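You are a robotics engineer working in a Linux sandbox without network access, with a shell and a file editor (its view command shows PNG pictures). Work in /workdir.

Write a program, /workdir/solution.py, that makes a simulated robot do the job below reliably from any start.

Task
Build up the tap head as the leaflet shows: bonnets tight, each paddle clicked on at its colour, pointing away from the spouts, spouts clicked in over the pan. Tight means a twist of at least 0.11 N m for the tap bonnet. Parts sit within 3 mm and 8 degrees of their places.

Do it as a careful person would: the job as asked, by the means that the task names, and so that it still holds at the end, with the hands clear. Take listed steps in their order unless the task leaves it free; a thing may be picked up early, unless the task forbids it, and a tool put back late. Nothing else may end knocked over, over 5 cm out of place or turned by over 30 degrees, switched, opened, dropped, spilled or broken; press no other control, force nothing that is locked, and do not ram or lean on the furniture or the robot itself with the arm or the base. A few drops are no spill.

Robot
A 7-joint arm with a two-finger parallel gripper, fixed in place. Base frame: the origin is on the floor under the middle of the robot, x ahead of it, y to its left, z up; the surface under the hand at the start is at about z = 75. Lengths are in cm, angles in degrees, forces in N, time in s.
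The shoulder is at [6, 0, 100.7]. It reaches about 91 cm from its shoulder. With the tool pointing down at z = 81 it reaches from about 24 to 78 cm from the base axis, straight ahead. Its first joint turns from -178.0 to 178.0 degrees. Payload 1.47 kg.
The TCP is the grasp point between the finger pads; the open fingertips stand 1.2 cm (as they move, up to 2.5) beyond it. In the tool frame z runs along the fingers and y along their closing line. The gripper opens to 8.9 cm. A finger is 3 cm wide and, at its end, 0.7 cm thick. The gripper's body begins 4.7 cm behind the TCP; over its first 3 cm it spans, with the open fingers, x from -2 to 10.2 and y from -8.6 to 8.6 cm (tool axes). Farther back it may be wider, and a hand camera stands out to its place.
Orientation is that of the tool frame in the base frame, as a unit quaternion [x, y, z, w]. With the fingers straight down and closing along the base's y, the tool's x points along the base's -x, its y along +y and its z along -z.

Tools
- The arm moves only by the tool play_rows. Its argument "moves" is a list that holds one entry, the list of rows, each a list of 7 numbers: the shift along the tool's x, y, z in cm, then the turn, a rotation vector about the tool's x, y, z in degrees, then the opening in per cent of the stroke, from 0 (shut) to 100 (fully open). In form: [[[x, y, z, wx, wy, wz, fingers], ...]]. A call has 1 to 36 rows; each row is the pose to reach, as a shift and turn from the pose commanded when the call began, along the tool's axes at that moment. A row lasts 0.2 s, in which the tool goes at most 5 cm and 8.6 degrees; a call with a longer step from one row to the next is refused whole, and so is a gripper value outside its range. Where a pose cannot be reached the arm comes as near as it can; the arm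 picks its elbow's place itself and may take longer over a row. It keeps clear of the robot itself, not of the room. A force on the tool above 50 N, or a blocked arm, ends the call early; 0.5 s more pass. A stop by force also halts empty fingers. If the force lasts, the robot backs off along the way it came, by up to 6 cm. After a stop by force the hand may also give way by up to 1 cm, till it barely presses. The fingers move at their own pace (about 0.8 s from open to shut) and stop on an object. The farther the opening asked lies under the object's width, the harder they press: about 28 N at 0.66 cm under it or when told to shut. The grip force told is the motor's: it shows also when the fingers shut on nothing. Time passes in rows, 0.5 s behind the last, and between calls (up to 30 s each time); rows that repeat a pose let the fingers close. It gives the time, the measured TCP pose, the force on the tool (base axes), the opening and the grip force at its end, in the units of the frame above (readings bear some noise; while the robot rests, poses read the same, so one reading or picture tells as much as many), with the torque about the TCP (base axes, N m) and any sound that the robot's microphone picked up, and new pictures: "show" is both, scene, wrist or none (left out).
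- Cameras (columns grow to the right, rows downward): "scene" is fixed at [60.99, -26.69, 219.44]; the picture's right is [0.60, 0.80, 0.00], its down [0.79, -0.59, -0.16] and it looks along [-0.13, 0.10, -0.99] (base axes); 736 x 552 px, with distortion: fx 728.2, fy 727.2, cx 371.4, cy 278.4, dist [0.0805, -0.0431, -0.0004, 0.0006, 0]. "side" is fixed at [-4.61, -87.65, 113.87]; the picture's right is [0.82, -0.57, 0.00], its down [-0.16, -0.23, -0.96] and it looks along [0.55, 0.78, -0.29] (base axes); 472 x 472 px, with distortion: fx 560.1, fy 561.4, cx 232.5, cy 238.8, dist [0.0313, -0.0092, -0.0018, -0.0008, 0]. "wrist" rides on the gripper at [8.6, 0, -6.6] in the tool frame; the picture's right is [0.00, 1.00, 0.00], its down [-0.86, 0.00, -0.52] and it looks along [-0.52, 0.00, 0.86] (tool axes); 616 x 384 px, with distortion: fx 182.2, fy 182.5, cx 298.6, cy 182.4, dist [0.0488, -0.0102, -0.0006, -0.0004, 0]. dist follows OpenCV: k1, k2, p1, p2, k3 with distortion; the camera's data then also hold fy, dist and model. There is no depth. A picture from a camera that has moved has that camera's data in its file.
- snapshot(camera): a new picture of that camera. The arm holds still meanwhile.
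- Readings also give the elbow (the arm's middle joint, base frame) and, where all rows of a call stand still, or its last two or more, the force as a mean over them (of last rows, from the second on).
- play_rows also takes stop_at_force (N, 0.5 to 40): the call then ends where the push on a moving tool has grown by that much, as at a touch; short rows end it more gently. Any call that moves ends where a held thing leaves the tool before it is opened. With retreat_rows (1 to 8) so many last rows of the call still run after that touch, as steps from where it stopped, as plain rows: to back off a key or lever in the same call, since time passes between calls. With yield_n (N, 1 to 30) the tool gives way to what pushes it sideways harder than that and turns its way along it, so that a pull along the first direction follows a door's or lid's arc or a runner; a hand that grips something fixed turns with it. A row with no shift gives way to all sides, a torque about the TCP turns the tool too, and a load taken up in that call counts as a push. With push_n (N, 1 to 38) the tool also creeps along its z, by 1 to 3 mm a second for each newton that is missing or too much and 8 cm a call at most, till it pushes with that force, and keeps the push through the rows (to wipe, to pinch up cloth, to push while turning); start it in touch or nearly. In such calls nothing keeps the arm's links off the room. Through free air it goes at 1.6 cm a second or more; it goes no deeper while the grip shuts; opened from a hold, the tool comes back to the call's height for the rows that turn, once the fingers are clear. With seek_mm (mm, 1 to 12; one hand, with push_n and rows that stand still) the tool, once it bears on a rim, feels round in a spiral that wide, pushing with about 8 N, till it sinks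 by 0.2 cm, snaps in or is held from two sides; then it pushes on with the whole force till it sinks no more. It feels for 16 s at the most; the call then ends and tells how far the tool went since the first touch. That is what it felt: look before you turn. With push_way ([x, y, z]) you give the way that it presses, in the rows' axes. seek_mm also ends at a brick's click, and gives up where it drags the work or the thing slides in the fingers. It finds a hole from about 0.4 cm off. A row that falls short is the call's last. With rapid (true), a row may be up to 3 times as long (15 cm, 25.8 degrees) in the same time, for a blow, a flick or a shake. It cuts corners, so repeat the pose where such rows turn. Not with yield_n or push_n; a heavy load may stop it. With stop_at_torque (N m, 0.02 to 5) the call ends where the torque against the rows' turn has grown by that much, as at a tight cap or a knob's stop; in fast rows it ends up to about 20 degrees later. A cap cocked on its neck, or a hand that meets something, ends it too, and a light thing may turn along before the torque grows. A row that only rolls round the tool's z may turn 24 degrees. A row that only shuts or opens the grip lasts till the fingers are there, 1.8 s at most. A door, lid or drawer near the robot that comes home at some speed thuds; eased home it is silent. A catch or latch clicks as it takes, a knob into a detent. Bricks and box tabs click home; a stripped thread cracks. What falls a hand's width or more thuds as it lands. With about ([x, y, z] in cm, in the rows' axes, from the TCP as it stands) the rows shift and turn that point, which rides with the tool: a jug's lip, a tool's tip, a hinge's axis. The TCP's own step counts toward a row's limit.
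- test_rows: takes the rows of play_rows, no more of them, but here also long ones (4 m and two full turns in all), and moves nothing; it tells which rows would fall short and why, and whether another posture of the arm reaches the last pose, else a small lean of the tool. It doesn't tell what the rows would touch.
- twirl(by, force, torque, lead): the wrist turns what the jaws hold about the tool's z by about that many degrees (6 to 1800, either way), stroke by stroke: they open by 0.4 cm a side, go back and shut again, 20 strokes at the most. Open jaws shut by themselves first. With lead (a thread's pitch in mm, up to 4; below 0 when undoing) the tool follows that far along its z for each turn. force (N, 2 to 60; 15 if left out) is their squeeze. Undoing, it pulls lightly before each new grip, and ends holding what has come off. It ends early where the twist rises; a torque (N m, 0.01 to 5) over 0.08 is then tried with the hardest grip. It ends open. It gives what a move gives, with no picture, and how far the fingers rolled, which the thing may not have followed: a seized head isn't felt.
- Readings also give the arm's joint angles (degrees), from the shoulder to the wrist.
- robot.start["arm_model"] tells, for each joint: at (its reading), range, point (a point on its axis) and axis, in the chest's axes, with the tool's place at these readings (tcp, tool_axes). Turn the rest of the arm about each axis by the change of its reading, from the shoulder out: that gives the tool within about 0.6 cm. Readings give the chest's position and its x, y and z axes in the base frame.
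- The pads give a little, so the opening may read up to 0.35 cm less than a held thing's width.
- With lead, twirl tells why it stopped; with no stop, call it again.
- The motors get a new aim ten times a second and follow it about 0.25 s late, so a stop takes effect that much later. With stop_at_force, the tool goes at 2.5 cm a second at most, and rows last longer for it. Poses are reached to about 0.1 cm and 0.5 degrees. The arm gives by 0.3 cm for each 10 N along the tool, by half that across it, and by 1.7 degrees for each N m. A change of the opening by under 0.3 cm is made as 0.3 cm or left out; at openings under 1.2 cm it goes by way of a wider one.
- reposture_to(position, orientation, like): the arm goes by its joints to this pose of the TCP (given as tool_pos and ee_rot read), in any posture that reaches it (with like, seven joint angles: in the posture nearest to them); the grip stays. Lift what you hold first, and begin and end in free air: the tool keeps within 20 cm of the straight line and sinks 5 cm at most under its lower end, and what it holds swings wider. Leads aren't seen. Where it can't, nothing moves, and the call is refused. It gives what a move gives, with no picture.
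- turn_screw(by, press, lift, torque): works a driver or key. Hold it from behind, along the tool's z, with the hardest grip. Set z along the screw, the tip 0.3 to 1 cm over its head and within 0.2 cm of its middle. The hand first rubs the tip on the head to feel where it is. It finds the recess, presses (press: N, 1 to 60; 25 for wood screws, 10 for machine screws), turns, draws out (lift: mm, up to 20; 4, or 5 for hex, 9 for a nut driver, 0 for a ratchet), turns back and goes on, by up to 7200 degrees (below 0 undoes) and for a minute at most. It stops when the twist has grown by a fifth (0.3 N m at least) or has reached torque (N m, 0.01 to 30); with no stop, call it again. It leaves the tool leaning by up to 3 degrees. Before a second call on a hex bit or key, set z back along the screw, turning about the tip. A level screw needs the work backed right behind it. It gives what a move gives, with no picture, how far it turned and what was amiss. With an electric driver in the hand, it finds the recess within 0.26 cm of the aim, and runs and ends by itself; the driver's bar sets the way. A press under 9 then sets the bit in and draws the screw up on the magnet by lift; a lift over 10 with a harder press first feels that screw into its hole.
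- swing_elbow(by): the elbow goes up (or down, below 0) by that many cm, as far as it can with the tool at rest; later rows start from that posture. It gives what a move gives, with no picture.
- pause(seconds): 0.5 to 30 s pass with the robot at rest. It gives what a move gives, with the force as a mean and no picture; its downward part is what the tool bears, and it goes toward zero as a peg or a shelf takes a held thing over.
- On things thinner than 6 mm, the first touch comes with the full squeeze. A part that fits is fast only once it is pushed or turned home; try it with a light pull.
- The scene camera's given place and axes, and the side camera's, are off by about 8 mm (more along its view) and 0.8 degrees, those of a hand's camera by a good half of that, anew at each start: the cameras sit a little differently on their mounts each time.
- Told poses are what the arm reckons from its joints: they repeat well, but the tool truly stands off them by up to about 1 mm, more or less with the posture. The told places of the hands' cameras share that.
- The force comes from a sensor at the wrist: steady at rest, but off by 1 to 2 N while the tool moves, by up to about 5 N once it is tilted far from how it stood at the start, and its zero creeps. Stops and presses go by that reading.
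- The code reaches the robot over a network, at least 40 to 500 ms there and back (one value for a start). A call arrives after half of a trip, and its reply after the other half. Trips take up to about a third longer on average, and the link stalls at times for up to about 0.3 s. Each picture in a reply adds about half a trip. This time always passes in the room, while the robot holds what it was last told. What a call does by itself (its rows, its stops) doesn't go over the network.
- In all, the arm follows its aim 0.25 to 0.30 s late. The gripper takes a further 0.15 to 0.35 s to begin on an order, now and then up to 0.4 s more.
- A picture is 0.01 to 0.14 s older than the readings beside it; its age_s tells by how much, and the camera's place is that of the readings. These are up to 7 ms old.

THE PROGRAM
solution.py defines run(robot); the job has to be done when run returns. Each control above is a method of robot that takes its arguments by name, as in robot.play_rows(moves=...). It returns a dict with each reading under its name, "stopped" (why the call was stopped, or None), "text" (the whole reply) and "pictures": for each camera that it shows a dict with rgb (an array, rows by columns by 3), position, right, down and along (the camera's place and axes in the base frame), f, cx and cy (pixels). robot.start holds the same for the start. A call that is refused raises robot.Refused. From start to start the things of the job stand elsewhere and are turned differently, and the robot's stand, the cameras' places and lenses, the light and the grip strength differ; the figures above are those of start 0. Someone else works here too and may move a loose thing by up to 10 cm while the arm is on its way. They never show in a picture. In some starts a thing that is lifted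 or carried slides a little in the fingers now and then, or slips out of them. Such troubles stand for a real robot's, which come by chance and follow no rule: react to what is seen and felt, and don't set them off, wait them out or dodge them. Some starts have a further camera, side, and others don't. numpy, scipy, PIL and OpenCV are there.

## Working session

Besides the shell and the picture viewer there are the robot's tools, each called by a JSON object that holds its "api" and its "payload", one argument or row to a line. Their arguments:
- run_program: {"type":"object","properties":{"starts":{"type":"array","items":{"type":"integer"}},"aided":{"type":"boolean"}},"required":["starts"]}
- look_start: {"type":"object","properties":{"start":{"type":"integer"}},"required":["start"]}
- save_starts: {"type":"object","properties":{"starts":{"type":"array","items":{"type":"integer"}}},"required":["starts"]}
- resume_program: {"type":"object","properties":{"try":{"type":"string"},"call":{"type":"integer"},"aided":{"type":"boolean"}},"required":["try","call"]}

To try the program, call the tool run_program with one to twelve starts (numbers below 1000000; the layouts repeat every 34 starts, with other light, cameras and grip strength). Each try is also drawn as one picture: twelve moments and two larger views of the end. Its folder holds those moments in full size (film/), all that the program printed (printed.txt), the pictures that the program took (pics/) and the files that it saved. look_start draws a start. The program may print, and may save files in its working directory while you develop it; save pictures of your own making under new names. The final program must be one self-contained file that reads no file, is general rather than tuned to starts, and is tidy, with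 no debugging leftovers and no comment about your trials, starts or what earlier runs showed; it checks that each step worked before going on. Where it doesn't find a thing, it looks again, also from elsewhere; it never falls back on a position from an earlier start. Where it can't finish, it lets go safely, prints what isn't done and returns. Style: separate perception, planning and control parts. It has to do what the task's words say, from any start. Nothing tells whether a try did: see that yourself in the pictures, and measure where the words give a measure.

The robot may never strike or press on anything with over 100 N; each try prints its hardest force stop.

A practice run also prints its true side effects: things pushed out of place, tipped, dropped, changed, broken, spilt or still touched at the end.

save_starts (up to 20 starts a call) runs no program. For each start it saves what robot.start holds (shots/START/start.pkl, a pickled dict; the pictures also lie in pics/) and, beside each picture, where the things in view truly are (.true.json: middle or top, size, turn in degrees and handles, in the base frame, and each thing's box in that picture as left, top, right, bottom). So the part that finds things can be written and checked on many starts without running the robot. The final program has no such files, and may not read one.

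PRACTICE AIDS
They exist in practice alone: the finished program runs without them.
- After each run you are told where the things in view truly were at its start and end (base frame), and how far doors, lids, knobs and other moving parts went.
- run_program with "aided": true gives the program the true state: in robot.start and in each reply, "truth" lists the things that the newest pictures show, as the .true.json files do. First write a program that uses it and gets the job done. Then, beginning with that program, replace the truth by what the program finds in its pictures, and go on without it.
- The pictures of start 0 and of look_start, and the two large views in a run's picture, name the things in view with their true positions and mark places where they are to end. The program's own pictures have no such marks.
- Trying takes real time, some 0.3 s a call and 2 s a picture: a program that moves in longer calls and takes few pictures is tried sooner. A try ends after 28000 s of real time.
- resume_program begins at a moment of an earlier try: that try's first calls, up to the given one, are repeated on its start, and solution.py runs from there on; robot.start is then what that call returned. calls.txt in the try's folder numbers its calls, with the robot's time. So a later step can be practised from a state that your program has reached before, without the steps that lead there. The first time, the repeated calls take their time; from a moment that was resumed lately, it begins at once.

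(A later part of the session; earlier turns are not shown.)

```bash
cd /workdir && sed -n 294,342p src/80_job.py; cat src/70_arm.py
```

```text
                    for x, y, yaw in product((-1.2, 0, 1.2), (-1.2, 0, 1.2), (-15, 0, 15))]
            thing.pose = settle(SPOUT, near, thing.witnesses, 0.7, 9.0).pose
        return thing

    def move_aside(self, thing, view):
        plan = self.planner(thing).to_free_spot(thing)
        if not plan:
            self.stock.doubt(thing)
            self.stock.botched.clear()
            raise Trouble(f"the {thing.name} cannot be got at")
        self.take(thing, plan[0], view)
        return self.set_down(plan[1])

    def free_the_hand(self):
        """Sets down what the hand holds, if anything, and leaves it open and clear of all things."""
        if self.holding():
            self.rise()
            self.set_down(self.planner().free_goal(self.part, self.grasp) or self.part.pose)
            return
        if self.part:
            self.stock.missing.append(replace(self.part, pose=self.arm.pose @ self.grasp.tool.inverse()))
        self.let_go()


# =============================================================================
# Control: the job
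# =============================================================================

class Job:
    TRIES = 10                                   # for each step

    def __init__(self, robot):
        self.arm = Arm(robot)
        self.scout = Scout(self.arm)
        self.head = self.stock = self.hands = None
        self.clicked = []
        self.failures = 0                        # of the step in hand

    # ---- finding and fetching ----

    def begin(self):
        self.head = self.scout.locate_head()
        self.stock = Stock(self.head, [Thing(TAP_HEAD, self.head.pose)])
        self.hands = Handler(self.arm, self.stock)
        self.look_round()

    def look_round(self):
        self.stock.update(self.scout.survey())

# =============================================================================
# Control: the arm
# =============================================================================

class Arm:
    """Turns poses in the base frame into calls of the robot, and keeps track of what it was told."""

    def __init__(self, robot):
        self.robot = robot
        self.reading = robot.start
        self.kinematics = Kinematics(robot.start)
        self.aim = told_tool(robot.start)
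        self.grip = FULL_OPENING
        self.mounts = [self.aim.inverse() @ told_camera(robot.start["pictures"]["wrist"])]
        self.rig = Rig(self.mounts[0])
        self.sounds = []

    @property
    def pose(self):
        return told_tool(self.reading)

    @property
    def opening(self):
        return self.reading["opening"]

    @property
    def wrist(self):
        return self.reading["joint angles"][6]

    @property
    def tangled(self):
        """Whether the posture has wandered far from the one with the elbow on top."""
        first, second, third = self.reading["joint angles"][:3]
        return abs(third) > 70 or second < -70 or abs(wrap(first - self.kinematics.polar(self.pose)[1])) > 80

    @property
    def gripping(self):
        """Whether something keeps the jaws from closing as far as they were told."""
        return self.opening > self.grip + 0.15

    def call(self, control, **arguments):
        """Any control that gives readings. True if it ran to its end."""
        try:
            self.reading = getattr(self.robot, control)(**arguments)
        except self.robot.Refused as refusal:
            raise Trouble(f"{control} was refused: {refusal}") from None
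        self.aim = self.pose
        self.sounds += [text for text in self.reading["text"].splitlines() if text.startswith("heard")]
        return not self.reading["stopped"]

    def look(self):
        """A picture. Its told place is steadier than the readings, so the aim is taken from it."""
        view = View(self.robot.snapshot(camera="wrist")["pictures"]["wrist"], self.opening, self.rig)
        self.mounts.append(self.pose.inverse() @ view.told)
        self.rig.mount = Pose(np.median([mount.p for mount in self.mounts], 0),
                              Rotation.from_matrix([mount.R for mount in self.mounts]).mean().as_matrix())
        self.aim = view.tool
        return view

    def row(self, pose):
        relative = self.aim.inverse() @ pose
        return np.r_[relative.p, turn_vector(relative.R), np.clip(100 * self.grip / FULL_OPENING, 0, 100)]

    def play(self, poses, **options):
        """One call of play_rows. True if it ran to its end."""
        whole = self.call("play_rows", moves=[[self.row(pose).tolist() for pose in poses]], **options)
        if whole and not {"push_n", "yield_n"} & set(options):
            self.aim = poses[-1]
        return whole

    def follow(self, poses, speed=4.6):
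        """Runs through a path in free air in few calls; a pose given twice is a corner to be met."""
        path = list(poses)
        while path:
            if len(path) > 6:
                self.raise_elbow()
            rows, last = [], np.zeros(6)
            while path and len(rows) < 35 and np.linalg.norm(last[3:]) < 150:
                pose = path.pop(0)
                while path and path[0] is not pose and (not rows or rows[-1] is not pose):
                    step = self.row(path[0])[:6] - last
                    if np.linalg.norm(step[:3]) > speed or np.linalg.norm(step[3:]) > 8.0:
                        break
                    pose = path.pop(0)
                rows.append(pose)
                last = self.row(pose)[:6]
            if not self.play(rows + rows[-1:] * (not path)):
                raise Trouble("the arm was stopped: " + str(self.reading["stopped"]))
            off = self.aim.inverse() @ self.pose
            if np.linalg.norm(off.p) > 0.3 or np.linalg.norm(turn_vector(off.R)) > 0.8:
                self.aim = self.pose
                if np.linalg.norm(off.p) > 1.5 or np.linalg.norm(turn_vector(off.R)) > 5:
                    raise Trouble("the arm fell short of a pose")

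    def move(self, goal, speed=4.6):
        self.follow(line(self.aim, goal, min(speed, 2.0) / 1.01), speed)

    def fly(self, goal, height):
        """Up to a height that clears everything, round to the goal and down to it."""
        start, above = (self.kinematics.drawn_in(pose.at_height(max(height, pose.p[2]))) for pose in (self.aim, goal))
        self.follow(cornered(line(self.aim, start), self.kinematics.sweep([start, above], self.wrist), line(above, goal)))

    def feel(self, goal, step=0.15, force=3.0):
        """Creeps to a pose. True if it met something on the way."""
        poses = line(self.aim, goal, step)
        return not all(self.play(poses[k:k + 36], stop_at_force=force) for k in range(0, len(poses), 36))

    def spiral_in(self, goal, radius):
        """Closes in on a pose in level circles, unless something resists."""
        turns = [goal.shifted(about_z(45 * k)[:, 0] * radius * min(1.0, 2 - k / 8)) for k in range(16 if radius else 0)]
        if not self.play(turns + [goal] * 2, stop_at_force=7):
            self.feel(goal)

    def load(self):
        """How hard the tool is pulled down while it rests."""
        aim = self.aim
        self.call("pause", seconds=1.0)
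        self.aim = aim
        return -self.reading.get("mean force", self.reading["ft_force"])[2]

        self.grip = float(np.clip(opening, 0.0, FULL_OPENING))
        self.play([self.aim] * 3)

    def press(self, force, rows=4, **options):
        """Pushes straight down with a force."""
        self.play([self.aim] * rows, push_n=force, push_way=(self.aim.R.T @ -UP).tolist(), **options)

    def ease_off(self):
        """Takes a push back while giving way sideways, so that the arm has no spring left in it."""
        self.press(1, rows=10, yield_n=2)

    def roll(self, angle, step, **options):
        """Turns the tool round its own axis. Gives how far it got."""
        before, count = self.wrist, int(np.ceil(abs(angle) / step))
        rows = [[0, 0, 0, 0, 0, angle * k / count, self.row(self.aim)[6]] for k in range(1, count + 1)]
        start = self.pose
        self.call("play_rows", moves=[rows], **options)
        turned = heading((start.inverse() @ self.pose).R[:, 0])
        return turned + 360 * round((self.wrist - before - turned) / 360)

    def twirl(self, angle, lead, torque):
        """Screws what lies between the jaws, and leaves them open. Gives how far the fingers rolled."""
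        self.call("twirl", by=angle, force=20, torque=torque, lead=lead)
        self.grip = self.opening
        return self.reading.get("fingers rolled", angle)

    def raise_elbow(self):
        """Brings the elbow back on top once it has wandered, so that no joint nears its end."""
        if abs(self.reading["joint angles"][2]) > 40:
            aim = self.aim
            self.call("swing_elbow", by=25)
            self.aim = aim

    def reposture(self, goal):
        """Goes by the joints to a pose high in the air, in the posture that the plans count on."""
        angles = self.kinematics.solve(goal)
        self.call("reposture_to", position=goal.p.tolist(), orientation=Rotation.from_matrix(goal.R).as_quat().tolist(),
                  like=angles.tolist())

    def untangle(self):
        """Brings a tangled arm back into its usual posture.

        It goes to where the upper arm can stand upright, since there the shoulder unwinds with the tool nearly still.
        """
        for _ in range(5 if self.tangled else 0):
            goal = self.kinematics.aloft(48.0, self.kinematics.polar(self.pose)[1])
            with suppress(Trouble):
                self.fly(goal, BENCH_Z + 27)
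            with suppress(Trouble):
                self.call("swing_elbow", by=25)
                if self.pose.p[2] > BENCH_Z + 24:
                    return self.reposture(goal)
```

```bash
cd /workdir && cat src/55_plan.py
```

```text
# =============================================================================
# Planning: free space, grasps and routes
# =============================================================================

def skin(solids, spacing):
    """Points spread over the surface of some convex solids."""
    points = []
    for solid in solids:
        lattice = box(*(np.linspace(a, b, 2 + int((b - a) / spacing)) for a, b in zip(solid.min(0), solid.max(0))))
        faces = ConvexHull(solid).equations
        depth = (lattice @ faces[:, :3].T + faces[:, 3]).max(1)
        points += [solid, lattice[(depth < 1e-6) & (depth > -0.4 * spacing)]]
    return np.vstack(points)


@lru_cache(maxsize=None)
def hand_points(opening):
    """Points on the fingers, and on the rest of the hand, in the tool frame."""
    solids = finger_solids(opening)
    return skin(solids[0:3] + solids[4:7], 0.6), skin([solids[3], solids[7]] + HAND_BODY, 1.5)


class Space(Grid):
    """How high things stand on the bench, and how far points stay from them."""
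    MARGINS = np.array([0.0, 0.2, 0.4, 0.8, 1.4, 2.2])
    COLUMN = 12.0                                # radius kept free round the robot's own column

    def __init__(self, stock, shoulder, without):
        super().__init__(stock.head)
        self.shoulder = shoulder
        self.heights = np.zeros(self.SHAPE, np.float32)
        solids = [solid for thing in stock.things if thing is not without for solid in thing.solids]
        for solid in sorted(solids, key=lambda solid: solid[:, 2].max()):
            hull = cv2.convexHull(np.round(self.cells(solid) * 16).astype(np.int32))
            cv2.fillConvexPoly(self.heights, hull, float(solid[:, 2].max() - self.frame.p[2]), shift=4)
        own = self.cover(without.solids if without else [], 1.2)
        self.heights = np.maximum(self.heights, stock.unknown * ~own)
        self.grown = [cv2.dilate(self.heights, disc(2 * round(margin / self.STEP) + 1)) for margin in self.MARGINS]

    def room(self, points, floor=-np.inf, coarse=True):
        """How far the nearest of some points stays from all that rises over a floor."""
        cells = np.round(self.cells(points)).astype(int)
        index = tuple(np.clip(cells[..., 1 - k], 0, self.SHAPE[k] - 1) for k in (0, 1))
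        room = np.full(points.shape[:-1], -1.0)
        for margin, grown in list(zip(self.MARGINS, self.grown))[3 * coarse:]:
            tops = grown[index] + self.frame.p[2]
            room = np.maximum(room, np.minimum(np.where(tops > floor + 0.1, points[..., 2] - tops, 9.0), margin + 0.1))
        column = np.linalg.norm((points - self.shoulder)[..., :2], axis=-1) - self.COLUMN
        return np.minimum(room, np.where(points[..., 2] < self.shoulder[2] - 8, column, 9.0)).min(-1)

    def free_spots(self):
        """Places on the bench, inside the station, with nothing near."""
        free = cv2.distanceTransform((self.heights < 0.2).astype(np.uint8), cv2.DIST_L2, 5) * self.STEP
        spots = [self.frame.at([x, y, 0]) for x in np.arange(-16, 14, 2.0) for y in np.arange(-36, 37, 2.0)]
        return [(spot, float(lookup(free, self.cells(spot[None]))[0])) for spot in spots
                if 36 < np.linalg.norm((spot - self.shoulder)[:2]) < 62]


@dataclass(frozen=True)
class Hold:
    """A way to take a part, told in the level frame that it rests in."""
    width: float                                 # between the pads
    squeeze: float                               # how far under its width the jaws are sent
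    edge: tuple                                  # best and greatest height at which the pads' edge meets it
    yaws: tuple                                  # headings of the tool
    pitches: tuple
    offsets: tuple = (0.0,)                      # of the part from the middle of the pads
    at: tuple = (0, 0, 0)                        # the point of the part that it is taken at
    slack: tuple = (0,)                          # turns that the closing jaws may give it
    gaps: tuple = (1.6, 0.7)                     # how much wider than the part the jaws are on the way down
    tip_to: float = None                         # the pitch at which it is set down, if the hand is to tip it over


ALL_ROUND = tuple(range(0, 360, 10))
LEANS = (0, 12, -12, 24, 36, 48)
OFF_MIDDLE = (0.0, 0.5, -0.5, 0.9, -0.9)


def paddle_tipping(*yaws):
    return [Hold(5.83, 0.7, (0.12, 0.45), yaws, (0, -8, 8), (-0.6, -0.3), at=(1.83, 0, 0.95), tip_to=62)]


def spout_lying(side):
    """By its leg, to stand it up; or by its collar or its arch, to lay it down elsewhere."""
    return [Hold(1.0, 1.0, (0.12, 0.3), (-90 * side,), (62, 55), (-1.5,), at=(0, 0, 3.5), tip_to=-28),
            Hold(1.6, 1.0, (0.15, 0.55), (90, 270), (0, 15, -15), OFF_MIDDLE[:3], at=(0, 0, 1.9))] \
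        + [Hold(1.5, 1.5, (0.12, 0.45), (90 - side * angle, 270 - side * angle), (0, 15, -15), at=arch_point(angle, 2.75))
           for angle in (45, 90, 135)]


HOLDS = {                                        # for each rest; only the very first hold serves to fit the part
    PAN: [[Hold(5.6, 1.3, (1.0, 1.4), (90, 270), (0, 10, -10)),
           Hold(5.6, 1.3, (1.65, 1.65), (90, 270), (0,), gaps=(0.6,))]],
    GRILLE: [[Hold(0.6, 0.6, (1.9, 2.4), (0, 180), (0, 10, -10, 20, -20)),
              Hold(4.7, 0.7, (0.5, 1.2), (90, 270), (0, 10, -10))]],
    PLUNGER: [[Hold(0.6, 0.6, (2.6, 3.2), ALL_ROUND, LEANS, OFF_MIDDLE)],
              [Hold(0.6, 0.6, (0.08, 0.15), (90,), (-16, -10, -22), (1.5,), at=(0, 0, 4.1), tip_to=70),
               Hold(1.6, 0.5, (0.15, 0.6), (90, 270), LEANS, OFF_MIDDLE + (1.3, -1.3), at=(0, 0, 0.5)),
               Hold(0.6, 0.6, (0.1, 0.36), (90, 270), LEANS, (0.0, 1.4, -1.4), at=(0, 0, 2.8)),
               Hold(4.65, 0.6, (0.1, 0.35), (0, 180), LEANS, (0.0, 1.2, -1.2), at=(0, 0, 2.3))]],
    SPRING: [[Hold(1.4, 0.7, (0.7, 1.1), ALL_ROUND, LEANS, OFF_MIDDLE + (1.15, -1.15))],
             [Hold(1.4, 0.7, (0.12, 0.45), (90, 270), (0,), (-1.0, -0.6), at=(0, 0, 0.75), tip_to=62),
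              Hold(1.4, 0.7, (0.12, 0.55), (90, 270), LEANS, OFF_MIDDLE + (1.3, -1.3), at=(0, 0, 0.75)),
              Hold(1.5, 0.7, (0.3, 1.05), (0, 180), LEANS, OFF_MIDDLE + (1.2, -1.2), at=(0, 0, 0.75)),
              Hold(1.95, 0.9, (0.2, 0.8), (20, 45, 70, 110, 135, 160, 200, 225, 250, 290, 315, 340), LEANS, OFF_MIDDLE,
                   at=(0, 0, 0.75))]],
    BONNET: [[Hold(3.14, 1.3, (0.4, 1.1), ALL_ROUND, LEANS, OFF_MIDDLE)]],
    PADDLE: [[Hold(2.16, 1.3, (0.3, 1.0), (180, 173, 187, 0, 7, -7), LEANS + (-24,), OFF_MIDDLE),
              Hold(1.6, 0.7, (0.2, 0.7), (0, 180), LEANS + (-24,), OFF_MIDDLE, at=(3.2, 0, 0)),
              Hold(5.83, 0.7, (0.15, 0.55), (90, 270), LEANS, OFF_MIDDLE, at=(1.83, 0, 0)),
              Hold(2.16, 0.7, (0.3, 1.0), (20, -20, 160, 200, 35, -35, 145, 215), LEANS, OFF_MIDDLE)]]
    + [tipping + [Hold(width, 0.7, (0.3, 1.0), (0, 180), LEANS, OFF_MIDDLE, at=(0, 0, 0.95))]
       for tipping, width in ((paddle_tipping(90), 1.9), (paddle_tipping(270), 1.9), (paddle_tipping(90, 270), 2.16))],
    SPOUT: [[Hold(1.0, 1.0, (4.5, 4.5), (180,), (0,), (1.0,), slack=(0, 8, -8, 16, -16))], spout_lying(1), spout_lying(-1)],
}


@dataclass(frozen=True)
class Grasp:
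    tool: Pose                                   # the tool in the part's frame, once it is held
    opening: float                               # on the way down to it
    cost: float
    rest: np.ndarray                             # how the part is turned when set down from this grasp
    hold: Hold
    slack: float
    fits: bool                                   # good enough to fit the part with

    def on(self, pose):
        """Where the tool goes to take a part at a pose."""
        return Pose(pose.p, about_z(self.slack) @ pose.R) @ self.tool

    def levelled(self, pose, flat):
        """For a part that leans: the tool meets it at the same point, but turned as if it lay flat."""
        tool = pose.inverse() @ (flat @ self.tool).shifted(pose.at(self.hold.at) - flat.at(self.hold.at))
        return replace(self, tool=tool, rest=self.rest @ self.tool.R @ tool.R.T, slack=0.0, fits=False)


def pinch(yaw, pitch, offset, tips, width):
    """The tool round the vertical through the origin, with the lowest corner of its pads at a height."""
    R = tool_axes(yaw, pitch)
    end = np.array([offset, 0.0, fingertip_reach(width)])
    lowest = np.array([-1.5 * np.sign(pitch), 0.0, end[2]])
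    return Pose(np.r_[-(R @ end)[:2], tips - (R @ lowest)[2]], R)


def pad_rise(pitch, offset):
    """How much higher than their lowest corner the pads meet a part."""
    return (1.5 + offset * np.sign(pitch)) * abs(np.sin(np.radians(pitch)))


@lru_cache(maxsize=None)
def all_grasps(kind, rest):
    """The grasps that the holds of a part allow in one of its rests."""
    lying, grasps = kind.rests[rest], []
    for rank, hold in enumerate(HOLDS[kind][rest]):
        best, highest = hold.edge
        for yaw, pitch, offset, slack in product(hold.yaws, hold.pitches, hold.offsets, hold.slack):
            rise = pad_rise(pitch, offset)
            skew = 0 if kind.round else abs(wrap(4 * yaw)) / 4
            cost = 4 * rank + abs(pitch - hold.pitches[0]) / 15 + abs(offset - hold.offsets[0]) + (abs(slack) + skew) / 15
            low = max(best - 0.4 * rise, min(best, 0.15))
            if low + rise > highest:
                continue
            for tips in (low, highest - rise) if highest - rise > low + 0.2 else (low,):
                tool = lying.inverse() @ pinch(yaw, pitch, offset, tips, hold.width).shifted(lying.at(hold.at) * [1, 1, 0])
                left = tool_axes(yaw, hold.tip_to or pitch) @ tool.R.T
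                grasps += [Grasp(tool, hold.width + gap, cost + 3 * (tips - low) + (1.6 - gap) / 2, left, hold, slack,
                                 fits=rest == rank == 0) for gap in hold.gaps]
    return grasps


def grasps_of(thing):
    """All grasps of a part as it lies. One that leans on something is not tipped before it has been laid flat."""
    grasps, flat = all_grasps(thing.kind, thing.rest), thing.settled(BENCH_Z).pose
    if flat.R[2] @ thing.pose.R[2] > np.cos(np.radians(8)):
        return grasps
    plain = [grasp for grasp in grasps if grasp.hold.tip_to is None]
    return [grasp.levelled(thing.pose, flat) for grasp in plain] + [replace(grasp, cost=grasp.cost + 3) for grasp in plain]


class Planner:
    """Plans for the bench as it is known, leaving out the part in question."""

    def __init__(self, kinematics, stock, without=None):
        self.kin, self.stock = kinematics, stock
        self.space = Space(stock, kinematics.shoulder, without)

    def strain(self, pose, opening, floor):
        """What a tool pose costs for want of room; infinite where the hand would touch something."""
        fingers, body = hand_points(round(opening, 1))
        body_room = self.space.room(pose.at(body))
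        finger_room = self.space.room(pose.at(fingers), floor, coarse=False)
        if body_room < 0.3 or finger_room < 0.04:
            return np.inf
        return 4 * max(0.9 - finger_room, 0) + 0.6 * (2.3 - body_room) ** 2 + (self.kin.polar(pose)[5] / 180 - 1) ** 2

    def reaches(self, *poses, roll=Kinematics.MOST_ROLL):
        """Whether the arm gets to some poses with its wrist clear of things."""
        for pose in poses:
            angles = self.kin.solve(pose)
            if angles is None or abs(angles[6]) > roll \
                    or self.space.room(self.kin.forward(angles)[1][4] + ring(6.0, -6.0)) < 0.5:
                return False
        return True

    def grasps(self, thing):
        """The grasps of a part that have room and are in reach, the best first."""
        options = grasps_of(thing)
        queue = [(grasp.cost, False, k) for k, grasp in enumerate(options)]
        heapq.heapify(queue)
        while queue:
            cost, weighed, k = heapq.heappop(queue)
            pose = options[k].on(thing.pose)
            if weighed:
                if self.reaches(pose, hover_over(thing, pose)):
                    yield options[k]
            elif self.kin.may_reach(pose):
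                width = options[k].hold.width
                tips = pose.at(face(1.5, width / 2, fingertip_reach(width)))[:, 2].min()
                floor = tips + 0.3 if thing.witnesses else min(thing.bottom, tips - 0.1)
                strain = self.strain(pose, options[k].opening, floor)
                botches = self.stock.botches(options[k].hold, pose)
                if np.isfinite(strain) and botches < 2:
                    heapq.heappush(queue, (cost + strain + 2 * botches, True, k))

    def best_goal(self, grasp, goals, suits=lambda pose: True):
        """Of some (cost, pose) for a held part, the best that suits and that the hand can bring it down to, or None."""
        ranked = [(cost + self.strain(pose @ grasp.tool, grasp.hold.width + 0.8, np.inf), pose) for cost, pose in goals]
        for cost, pose in sorted(ranked, key=lambda entry: entry[0]):
            if np.isfinite(cost) and self.reaches(pose @ grasp.tool, (pose @ grasp.tool).raised(6.0)) and suits(pose):
                return pose
        return None

    def to_place(self, thing, place):
        """(grasp, the part's pose at its place) for fitting it in one go, or None."""
        turns = range(0, 360, 15) if thing.kind.round else (0, 180) if thing.kind in (PAN, GRILLE) else (0,)
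        goals = [(0.0, place @ Pose.flat(0, 0, 0, yaw)) for yaw in turns]
        for grasp in islice(self.grasps(thing), 30 if thing.upright else 0):
            goal = grasp.fits and self.best_goal(grasp, goals)
            if goal:
                return grasp, goal
        return None

    def to_free_spot(self, thing):
        """(grasp, the part's pose elsewhere) for setting it down where it is easier to take, or None."""
        plans = ((grasp, self.free_goal(thing, grasp)) for grasp in islice(self.grasps(thing), 8))
        return next((plan for plan in plans if plan[1]), None)

    def free_goal(self, thing, grasp):
        """A pose in which a held part can be set down, or None. One that is to lie must then be easy to stand up."""
        def suits(pose):
            lying = Thing(thing.kind, pose).settled(BENCH_Z)
            return lying.upright or any(other.hold.tip_to for other in islice(self.grasps(lying), 1))

        places = self.rack_holes() if thing.kind is SPOUT and grasp.rest[2, 2] > 0.5 else self.bench_spots(thing, grasp)
        return next(filter(None, (self.best_goal(grasp, goals, suits) for goals in islice(places, 40))), None)

    def bench_spots(self, thing, grasp):
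        """For one free spot after another, the best first, the (cost, pose) in which a held part has room there."""
        points = skin(thing.kind.solids, 1.0) @ grasp.rest.T
        foot = -points[:, 2].min() * UP
        spots = [(np.linalg.norm(spot - thing.pose.p) / 25 + max(8 - free, 0), spot)
                 for spot, free in self.space.free_spots() if free > 3 and np.linalg.norm((spot - thing.pose.p)[:2]) > 3]
        for _, spot in sorted(spots, key=lambda entry: entry[0])[::3]:
            spins = {yaw: about_z(heading(spot - self.kin.shoulder) + yaw) for yaw in range(-180, 180, 20)}
            goals = [(0 if thing.kind.round else abs(yaw) / 60, Pose(spot + foot, spin @ grasp.rest))
                     for yaw, spin in spins.items() if self.space.room(spot + foot + points @ spin.T, spot[2]) > 1.4]
            if goals:
                yield goals

    def rack_holes(self):
        """For each hole of the rack, the (cost, pose) in which a spout has room there and can be taken again."""
        arch = np.vstack(SPOUT_SOLIDS[3:])
        for rack, hole in product(self.stock.racks, RACK_HOLES):
            poses = [rack.pose @ Pose.flat(0, hole, RACK_FLOOR, yaw) for yaw in range(0, 360, 15)]
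            yield [(0.0, pose) for pose in poses
                   if self.space.room(pose.at(arch)) > 0.8 and any(self.grasps(Thing(SPOUT, pose)))]

    def lookout(self, points, height, axes, mount, shun=()):
        """A tool pose with the hand camera some height over some points, turned as near to some axes as can be.

        It keeps away from the camera places that are to be shunned, and from those with something in the way.
        """
        middle = points.mean(0)
        outward = unit((middle - self.kin.shoulder) * [1, 1, 0])
        turned = [axes] + [tool_axes(heading(outward) + 180 + yaw, pitch)
                           for pitch in (5, 20, 40) for yaw in (0, 25, -25, 50, -50, 90, -90, 130, -130)]
        places = []
        for (back, side), rise in product(((0, 0), (3, 0), (-3, 0), (0, 3), (0, -3), (6, 0), (-6, 0), (5, 5), (5, -5),
                                           (10, 0), (15, 0)), (0, 3, 7)):
            place = middle + (height + rise) * UP - back * outward + side * np.cross(UP, outward)
            hidden = self.space.room(np.linspace(middle, place, 25)[8:], coarse=False) < 0.6
            known = sum(np.linalg.norm(place - other) < 2.5 for other in shun)
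            places.append((np.hypot(back, side) / 2 + rise / 4 + 3 * hidden + 4 * known, place))
        options = [(cost + np.linalg.norm(turn_vector(R @ axes.T)) / 90, Pose(place - R @ mount.p, R))
                   for R in turned for cost, place in places]
        for _, pose in sorted(options, key=lambda entry: entry[0]):
            x, y, z = (pose @ mount).local(points).T
            if (np.abs(x) < 1.2 * z).all() and (y > -0.85 * z).all() and (y < 0.3 * z).all() \
                    and self.kin.may_reach(pose) and self.roomy(pose) and self.reaches(pose):
                return pose
        raise Trouble("no pose to look from")

    def clear(self, poses, openings, load=(), tight=()):
        """Whether the hand, at some openings and with the points of its load, keeps well off all things.

        Right over some tight poses less room will do.
        """
        hands = [hand_points(round(opening, 1)) for opening in openings]
        points = np.vstack([fingers[::3] for fingers, _ in hands] + [hands[-1][1], *load])
        for pose in poses:
            aside = min([np.abs(pose.at(points[::20]) - end.at(points[::20]))[:, :2].max() for end in tight], default=99)
            if self.space.room(pose.at(points), coarse=aside > 3) < min(1.45, 0.25 + 0.2 * aside):
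                return False
        return True

    def roomy(self, pose):
        """Whether the hand keeps well off all things at a pose, however wide its jaws are."""
        return self.clear([pose], [0.0, 4.0, FULL_OPENING])

    def route(self, start, goal, wrist, opening, load=()):
        """A path that goes up as far as needed, sweeps round the robot and comes straight down."""
        for tight, height, (inner, outer) in product(((), (start, goal)), (0, 10, 13, 17, 22, 28, 34),
                                                     ((0, 99), (34, 64), (40, 52))):
            ends = [pose.at_height(max(pose.p[2], BENCH_Z + height)) for pose in (start, goal)]
            vias = [self.kin.within(pose, inner, outer) for pose in ends]
            for first, last in ((ends[0], ends[1]), (start, ends[1]), (ends[0], goal), (start, goal)):
                sweep = self.kin.sweep([first, *vias, last], wrist)
                if self.clear(sweep[::-1], [opening], load, tight) and self.reaches(first, *sweep[::-4], roll=np.inf):
                    return cornered(line(start, first), sweep, line(last, goal))
        raise Trouble("no free way for the arm")


def hover_over(thing, grasp_pose):
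    """The pose above a grasp from which the hand camera sees the part beyond the fingertips."""
    tips = grasp_pose.at([0, 0, 2.5])[2]
    return grasp_pose.raised(thing.top + 4.0 - tips)
```

```bash
cd /workdir && cat src/05_kinds.py; cat dev/inject.py dev/only.py dev/build.py; (time dev/py dev/dry.py) 2>&1 | tail -20
```

```text
def tube(path, radius):
    """Convex pieces of a round tube along a path in the x-z plane."""
    path = np.asarray(path, float)
    along = np.gradient(path, axis=0)
    hoops = [ring(radius, 0, 12) @ turn([0, np.degrees(np.arctan2(dx, dz)), 0]).T + point
             for point, (dx, _, dz) in zip(path, along)]
    return [np.vstack(pair) for pair in zip(hoops, hoops[1:])]


@dataclass(frozen=True, eq=False)
class Kind:
    """A sort of thing. Its frame stands under its axis and lies as the head's does once it is fitted."""
    name: str
    solids: list                                 # its bulk, in convex pieces
    looks: list                                  # groups of convex pieces whose outlines show as edges
    round: bool = False                          # the same from all sides
    falls: tuple = ()                            # how it lies once it has fallen over: turns about x, then y

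    @cached_property
    def size(self):
        """Half of its longest extent."""
        return np.ptp(np.vstack(self.solids), axis=0).max() / 2

    @cached_property
    def rests(self):
        """Its pose on a level surface for each way that it can lie; the first is upright."""
        turns = [turn([0, dip, 0]) @ turn([roll, 0, 0]) for roll, dip in ((0, 0),) + self.falls]
        return [Pose(-(np.vstack(self.solids) @ R[2]).min() * UP, R) for R in turns]

    def laid(self, rest, spot):
        """Its pose when it lies in one of its rests, with its middle over a spot."""
        return spot @ self.rests[rest].shifted(Thing(self, self.rests[rest]).middle * [-1, -1, 0])


@dataclass(eq=False)
class Thing:
    kind: Kind
    pose: Pose
    colour: str = ""
    support: float = 0.0                         # how well pictures bear its pose out, 0 to 1
    taken_after: int = 0                         # how many pictures the album held when it was last picked up
    searches: int = 0                            # how often it has been sought in vain since
    witnesses: list = field(default_factory=list)    # the views that show it, if it lies where a look round would miss it

    @property
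    def solids(self):
        return [self.pose.at(solid) for solid in self.kind.solids]

    @property
    def middle(self):
        corners = np.vstack(self.solids)
        return (corners.min(0) + corners.max(0)) / 2

    @property
    def bottom(self):
        return np.vstack(self.solids)[:, 2].min()

    @property
    def top(self):
        return np.vstack(self.solids)[:, 2].max()

    @property
    def name(self):
        return f"{self.colour} {self.kind.name}".strip()

    @property
    def rest(self):
        """Which of its kind's rests it is nearest to."""
        return int(np.argmax([rest.R[2] @ self.pose.R[2] for rest in self.kind.rests]))

    @property
    def upright(self):
        return self.rest == 0

    def settled(self, floor):
        """The thing as it comes to lie when it is let go just over a level floor."""
        yaw = (self.pose @ self.kind.rests[self.rest].inverse()).yaw
        return replace(self, pose=self.kind.laid(self.rest, Pose.flat(*self.middle[:2], floor, yaw)))


def face(half_x, half_y, z):
    return box((-half_x, half_x), (-half_y, half_y), (z,))


def slab(half_x, half_y, low, high):
    return box((-half_x, half_x), (-half_y, half_y), (low, high))


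def arch_point(angle, radius=3.0):
    """A point of a spout's arch, at an angle from its leg."""
    return radius * np.cos(np.radians(angle)) - 3.0, 0.0, 4.4 + radius * np.sin(np.radians(angle))


ARCH = np.array([arch_point(angle) for angle in np.linspace(0, 180, 9)])
SPOUT_SOLIDS = [cylinder(0.45, 0, 1.3), cylinder(0.8, 1.3, 2.5)] + tube([(0, 0, 2.5), (0, 0, 4.1), *ARCH, (-6, 0, 3.95)], 0.5)
PLUNGER_SOLIDS = [cylinder(0.8, 0, 1.0), cylinder(0.3, 1.0, 4.6)]
PADDLE_SOLIDS = [cylinder(1.08, 0, 1.85),
                 np.vstack([box((0.5,), (-0.8, 0.8), (0.08, 1.72)), box((4.72,), (-0.8, 0.8), (0.08, 0.82))])]

PAN = Kind("pan", [slab(2.8, 12.0, 0, 2.0)], [[face(2.77, 11.97, 2.0)]])
GRILLE = Kind("grille", [slab(2.35, 11.55, 0, 1.7), slab(1.6, 0.3, 1.7, 3.2)], [[face(2.35, 11.52, 1.65)]])
PLUNGER = Kind("plunger", PLUNGER_SOLIDS, [PLUNGER_SOLIDS], round=True, falls=((98, 0),))
SPRING = Kind("spring", [cylinder(0.7, 0, 1.5)], [[cylinder(0.7, 0, 1.5)], [ring(0.52, 1.5)]],
              round=True, falls=((90, 0),))
BONNET = Kind("bonnet", [cylinder(1.57, 0, 1.8)],
              [[cylinder(1.57, 0, 1.8)], [ring(1.57, 1.8)], [ring(0.38, 1.8)]], round=True)
PADDLE = Kind("paddle", PADDLE_SOLIDS, [PADDLE_SOLIDS], falls=((90, 3.4), (-90, 3.4), (180, 16)))
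SPOUT = Kind("spout", SPOUT_SOLIDS, [SPOUT_SOLIDS[1:]], falls=((92.6, -1.2), (-92.6, -1.2)))
RACK = Kind("spout rack", [slab(2.0, 9.0, 0, 1.8)], [[face(2.0, 9.0, 1.8)]])
PEG_PLATE = Kind("peg plate", [slab(2.0, 8.0, 0, 1.0)], [[face(2.0, 8.0, 1.0)]])
RACK_HOLES, RACK_FLOOR = (-6.0, 0.0, 6.0), 0.5
SPOUT_LEAN = Pose(np.zeros(3), turn([0, -3, 0]))    # a spout leans toward its outlet in the rack's loose hole
BLOCK = box((-5.95, 2.7), (-13.4, 13.4), (0, DECK_Z))
LUGS = box((-6.05, -3.75), (-15.7, 15.7), (0, 0.3))
LUG_SCREWS = [cylinder(0.45, 0, 0.55) + [-4.9, y, 0] for y in (-14.6, 14.6)]
POCKET = [box((-13.6, -5.95), (-13.4, 13.4), (0, POCKET_Z))] + [box(x, y, (0, 1.25)) for x, y in (
    ((-13.6, -13.1), (-13.4, 13.4)), ((-7.2, -5.95), (-13.4, 13.4)),
    ((-13.6, -5.95), (-13.4, -12.1)), ((-13.6, -5.95), (12.1, 13.4)))]
VALVES = [cylinder(radius, DECK_Z, top) + [0, y, 0] for y in VALVE_YS for radius, top in ((1.5, 5.5), (1.18, NECK_Z))]
TAP_HEAD = Kind("tap head", [BLOCK, LUGS] + LUG_SCREWS + POCKET + VALVES, [])



# ---- dev: deliberate drops, to test the recovery ----
_ODDS = dict(pan=.5, grille=.1, plunger=.15, spring=.05, bonnet=.05, paddle=.4, spout=.5)
_rng = None; _count = {}
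_carry = Handler.carry
def _dropping(self, pose, height):
    global _rng
    _rng = _rng or np.random.default_rng(int(1e4 * abs(self.stock.head.pose.p[0] * 977)) % 99991)
    name = self.part.kind.name; fitting = pose.p[2] > 75.4
    if fitting and not self.arm.job.failures and _rng.random() < _ODDS[name]:
        load = [skin(replace(self.part, pose=self.grasp.tool.inverse()).solids, 1.5)]
        path = self.planner().route(self.arm.aim, (pose @ self.grasp.tool).raised(height), self.arm.wrist, self.arm.opening, load)
        far = np.cumsum([0] + [np.linalg.norm(a.p - b.p) + 0.3 for a, b in zip(path, path[1:])])
        k = int(np.searchsorted(far, max(0, 1.4 * _rng.random() - .4) * far[-1]))
        if k: self.arm.follow(path[:k])
        self.arm.grip = self.arm.opening + 1.2; self.arm.follow(path[k:k + 5] + [path[min(k + 4, len(path) - 1)]] * 2); self.arm.set_grip(self.arm.grip); self.arm.set_grip(self.arm.grip)
        self.holding = lambda: (self.__dict__.pop('holding'), False)[1]
        raise Trouble(f'INJECTED drop at {self.stock.head.pose.local(self.arm.pose.p).round()}')
    return _carry(self, pose, height)
Handler.carry = _dropping
_init = Job.__init__
def _init2(self, robot): _init(self, robot); self.arm.job = self
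Job.__init__ = _init2
Job.TRIES = 5

# ---- dev: only some steps, going on after failures ----
_ONLY = ('pocket', 'the pan', 'the grille', 'the spout')
_ODDS.update(pan=0, grille=0, spout=1.0)
def _do_some(self):
    self.begin(); bad = []
    for what, step in self.steps():
        if any(word in what for word in _ONLY) and not (bad and 'clicking' in what and bad[-1].split('the ')[-1] in what):
            if not self.persist(what, step):
                bad.append(what)
                with suppress(Trouble): self.hands.free_the_hand()
    self.stand_clear(); print('FAILED', bad) if bad else print('all done')
Job.do_all = _do_some
import glob,sys
s=''.join(open(f).read() for f in sorted(glob.glob('/workdir/src/*.py')))
open('/workdir/dev/sol.py','w').write(s)
if 'lib' not in sys.argv:
    for a in sys.argv[1:]:
        if a.endswith('.py'): s+='\n'+open(a).read()
    if 'final' not in sys.argv: s+=open('/workdir/dev/shim.py').read()
    open('/workdir/solution.py','w').write(s)
[30, 31] missing
022_start141 L5 (stage blue paddle[15, -20])
018_start112 L10 (stage spring[-3, 31]1)
018_start113 L11 (stage spring[-15, 11]1) | (stage spring[-22, 16]1)
028_start187 L17 (stage yellow paddle[1, -31])
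028_start189 L19 (stage spring[-9, 31]1)
017_start92 L24 (stage spring[-15, -8]1) | (stage spring[-20, 4]1)
017_start96 L28 (stage spring[-7, 15]1) | (stage spring[-20, 14]1)

real	2m53.669s
user	5m41.092s
sys	0m0.796s
```

```bash
cd /workdir && cat src/30_bench.py | sed -n 200,424p
```

```text
    cells = max(blobs(solid * columns * (np.arange(Grid.SHAPE[0]) > Grid.SHAPE[0] // 2)[:, None]), key=len, default=[])
    if len(cells) * Grid.STEP ** 2 < 300:
        return []
    front = np.array([(c, cells[cells[:, 0] == c, 1].min()) for c in np.unique(cells[:, 0])])
    dy, dx, *middle = cv2.fitLine(front[10:-10].astype(np.float32), cv2.DIST_WELSCH, 0, 0.01, 0.01).ravel()
    edge = ground.place(middle, heading([dx * np.sign(dy), abs(dy)]) - 90)
    spread = edge.local([ground.place(cell).p for cell in cells[::7]])
    sides = spread[spread[:, 0] < 7, 1]
    slices = [box((x, 22.0), (sides.min() - 0.2, sides.max() + 0.2), (0, 1.75 * (x + 0.6))) for x in np.arange(0, 15, 0.5)]
    return [Thing(Kind("leaflet", slices, []), edge)]


def find_long_things(ground, wanted):
    """The pan and the grille, if they are still loose, and the two dark holders."""
    things = []
    for kinds in ((PAN,), (RACK, PEG_PLATE), (RACK, PEG_PLATE), (GRILLE,)):
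        kinds = [kind for kind in kinds if kind in wanted and kind not in [thing.kind for thing in things]]
        if kinds:
            evidence = {PAN: ground.solid * (1 - ground.dark), GRILLE: np.maximum(ground.solid, ground.dark * ground.bench)}
            for guess in islice(ground.matches(kinds[0], evidence.get(kinds[0], ground.solid)), 3):
                thing = max((settle(kind, [guess], ground.views, 0.8, 3.0) for kind in kinds), key=lambda t: t.support)
                if thing.support > 0.3:
                    things.append(thing)
                    ground.erase(thing.solids)
                    ground.dark[ground.cover(thing.solids, 1.0)] = 0.0
                    break
    return things


def find_spouts(rack, views):
    """The spouts that stand in a rack."""
    found = []
    for hole in RACK_HOLES:
        guesses = [rack.pose @ Pose.flat(0, hole, RACK_FLOOR, yaw) @ SPOUT_LEAN for yaw in range(0, 360, 10)]
        seen = best_views(views, guesses[0].p + ring(4, 7, 8), 6)
        shine = [np.mean([view.sample(view.map("shine"), pose.at(ARCH[1:-1])) for view in seen]) for pose in guesses]
        pose, support = fit_outline(SPOUT, guesses[int(np.argmax(shine))], seen, [(np.zeros(3), 8 * UP)])
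        if support > 0.22:
            found.append(Thing(SPOUT, pose, support=support))
    return found


def floor_height(points, things, carriers=(TAP_HEAD, PEG_PLATE, RACK, GRILLE), inset=0.0):
    """The level that a part at each of some places must be resting on."""
    tops = BENCH_Z
    for thing in things:
        if thing.kind in carriers and thing.upright:
            spots = thing.pose.local(points)[..., :2]
            for solid in thing.kind.solids:
                over = ((solid.min(0)[:2] + inset < spots) & (spots < solid.max(0)[:2] - inset)).all(-1)
                tops = np.maximum(tops, over * (thing.pose.p[2] + solid[:, 2].max()))
    return tops


def find_springs(ground, things):
    """Whatever shines like a spring. Only a close look tells for sure, and whether it stands or lies."""
    head = things[0]
    barred = [solid for thing in things[1:] if thing.kind is not PEG_PLATE for solid in thing.solids]
    barred += [head.pose.at(solid) for solid in (BLOCK, LUGS, POCKET[0])]
    footprints = cv2.blur(ground.solid, (5, 5))
    found = []
    for strength, spot in ground.glints(ground.cover(barred, 0.3)):
        floor = floor_height(spot.p, things)
        if floor > BENCH_Z or lookup(footprints, ground.cells(spot.p[None]))[0] > 0.4:
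            spring = settle(SPRING, [spot.at_height(floor)], ground.views)
            found.append(replace(spring, support=spring.support + strength))
    return [spring for spring in found if spring.support > 0.24]


@dataclass
class Stock:
    """What is known to be on the bench."""
    head: Head
    fixed: list                                  # the tap head and what has been fitted to it
    loose: list = field(default_factory=list)
    unknown: np.ndarray = None                   # heights of all else, on the Grid
    letdowns: list = field(default_factory=list)     # (kind, place) where a part was not found or not got hold of
    botched: list = field(default_factory=list)      # (hold, tool pose) of each grasp that failed
    missing: list = field(default_factory=list)      # dropped parts, each where it was last known to be
    album: list = field(default_factory=list)        # (view, the things as they were then)

    @property
    def things(self):
        return self.fixed + self.loose

    @property
    def racks(self):
        return [thing for thing in self.loose if thing.kind is RACK]

    def beyond_tape(self, pose):
        return abs(self.head.pose.local(pose.p)[1]) - STATION_HALF_WIDTH

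    def forget_near(self, part, reach):
        """Strikes the loose and the missing parts of its kind off that were thought to lie where a part is."""
        self.loose, self.missing = ([thing for thing in things if thing.kind is not part.kind
                                     or np.linalg.norm(thing.middle - part.middle) > reach]
                                    for things in (self.loose, self.missing))

    def remember(self, views):
        for view, _ in self.album:
            view.forget()
        things = [replace(thing) for thing in self.things]
        self.album += [(view, things) for view in views]

    def changes_since(self, things):
        """The solids of what is known to have come or gone since there were some things."""
        return [solid for some, others in ((things, self.things), (self.things, things)) for thing in some
                if not any(other.kind.name == thing.kind.name and np.linalg.norm(other.pose.p - thing.pose.p) < 0.7
                           for other in others) for solid in thing.solids]

    def pictures_of(self, part, shun, roomy):
        """From the album before a part was taken, four pictures that would show it well now and can be taken again."""
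        reach = 4 + part.kind.size + 6 * (part.searches % 4)
        spots = plane_grid(Pose.flat(*part.middle[:2], floor_height(part.middle, self.things) + 1), reach, reach, reach / 4)
        ranked = []
        for view, things in self.album[:part.taken_after]:
            telling = view.sample(view.map("open") * (1 - view.paint(self.changes_since(things), 2)), spots)
            distance = max(np.linalg.norm(view.camera.p - spots, axis=-1).mean(), 16)
            ranked.append(((telling * steepness(view, spots)).mean() ** 2 / distance / (1 + shun.count(view)), view, things))
            view.forget()
        chosen = []
        for _, view, things in sorted(ranked, key=lambda entry: -entry[0]):
            if all(np.linalg.norm(view.camera.p - other.camera.p) > 7 for other, _ in chosen) and roomy(view.tool):
                chosen.append((view, things))
        return chosen[:4]

    def doubt(self, thing):
        """Notes a letdown. A part that a look round might not find again counts as missing."""
        self.letdowns.append((thing.kind, thing.middle))
        if (thing.witnesses or thing.kind is SPOUT and thing.taken_after) and thing in self.loose:
            self.loose.remove(thing)
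            self.missing.append(thing)

    def doubts(self, thing):
        """How often a part of this kind was looked or reached for at this place in vain."""
        return sum(kind is thing.kind and np.linalg.norm(place - thing.middle) < 0.8 for kind, place in self.letdowns)

    def botches(self, hold, pose):
        """How often a hold has failed with the jaws much as they are at a pose."""
        return sum(other is hold and np.linalg.norm(tool.p - pose.p) < 2.5 and abs(tool.R[:, 1] @ pose.R[:, 1]) > 0.9
                   for other, tool in self.botched)

    def promise(self, thing):
        """How good a choice a thing is.

        A dropped part comes first, those beyond the tape rather belong to others, and a rack tips least if its
        middle spout is the last to go.
        """
        balances = thing.kind is SPOUT and any(np.linalg.norm(rack.pose.p - thing.pose.p) < 2 for rack in self.racks)
        return (thing.support + 0.8 * bool(thing.witnesses) - 0.3 * (not thing.upright) - 0.25 * balances
                - 0.5 * self.doubts(thing) - 0.06 * max(self.beyond_tape(thing.pose) + 2, 0))

    def update(self, views):
        """Finds all things in and near the station anew."""
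        ground = Ground(views, self.head)
        self.loose = [thing for thing in self.loose if thing.witnesses]
        ground.erase([solid for thing in self.things for solid in thing.solids])
        for leaflet in find_leaflet(ground):
            self.loose.append(leaflet)
            ground.erase(leaflet.solids[::6])
        self.loose += find_long_things(ground, {PAN, GRILLE, RACK, PEG_PLATE} - {thing.kind for thing in self.fixed})
        for spout in [spout for rack in self.racks for spout in find_spouts(rack, views)]:
            self.forget_near(spout, 1.5)
            self.loose.append(spout)

        def keep(thing, least, colour=""):
            if thing.support > least and self.beyond_tape(thing.pose) < 10:
                self.loose.append(replace(thing, colour=colour))
                ground.erase(thing.solids)

        for colour in COLOURS:
            for spot in ground.patches(colour, 2.0, 20.0):
                keep(find_paddle(spot, views), 0.42, colour)
        for spot in ground.patches("orange", 0.4, 4.0):
            keep(find_plunger(spot, views), 0.32)
        for spot in ground.patches("grey", 4.0, 12.0):
            keep(settle(BONNET, [spot], views), 0.4)
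        for spring in find_springs(ground, self.things):
            keep(spring, 0.0)
        self.unknown = ground.heights()
        self.remember(views)

    def check_springs(self, view, area, half_x, half_y):
        """Replaces the springs guessed on a patch by those that a close view shows there. Gives these."""
        found = springs_in(view, area, half_x, half_y, partial(floor_height, things=self.things))
        for guess in [thing for thing in self.loose if thing.kind is SPRING]:
            if any(np.linalg.norm(guess.middle - spring.middle) < 1.25 for spring in found):
                self.loose.remove(guess)
            elif (np.abs(area.local(guess.middle)[:2]) < [half_x, half_y]).all():
                self.loose.remove(guess)
                self.doubt(guess)
        self.loose += found
        return found

    def refit(self, thing, views, shift):
        """Fits a loose part's pose to close views. Gives how well the last of them bears it out."""
        if thing.witnesses:
            thing.pose = fit_stray(thing, views + thing.witnesses, self.things, 0.3).pose
            return max(support_of(thing, view) for view in views)
        elif thing.kind is SPRING:
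            if len(views) == 1:
                middle = thing.middle
                found = self.check_springs(views[0], Pose.flat(*middle[:2], middle[2] - 0.7), shift, shift)
                if not found:
                    return 0.0
                nearest = min(found, key=lambda spring: np.linalg.norm(spring.middle - middle))
                thing.pose, thing.support = nearest.pose, nearest.support
                self.loose[self.loose.index(nearest)] = thing
                return thing.support
        elif thing.kind is GRILLE and thing.bottom > BENCH_Z + 0.5:
            seen = match_shading(thing, views[0], 0.2)
            thing.pose = seen.pose
            return seen.support
        elif thing.kind is SPOUT:
            rack = min(self.racks, key=lambda t: np.linalg.norm(t.pose.p - thing.pose.p))
            hole = rack.pose.inverse() @ thing.pose
            rack.pose, _ = fit_outline(RACK, rack.pose, views, on_bench(RACK, True, shift, 3.0))
            thing.pose, _ = fit_outline(SPOUT, rack.pose @ hole, views, [(np.zeros(3), 8 * UP)])
        else:
            spin = 3.0 if thing.kind in (PAN, GRILLE) else 10.0
            thing.pose, _ = fit_outline(thing.kind, thing.pose, views, on_bench(thing.kind, thing.upright, shift, spin))
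        thing.support = support_of(thing, views[-1])
        return thing.support
```

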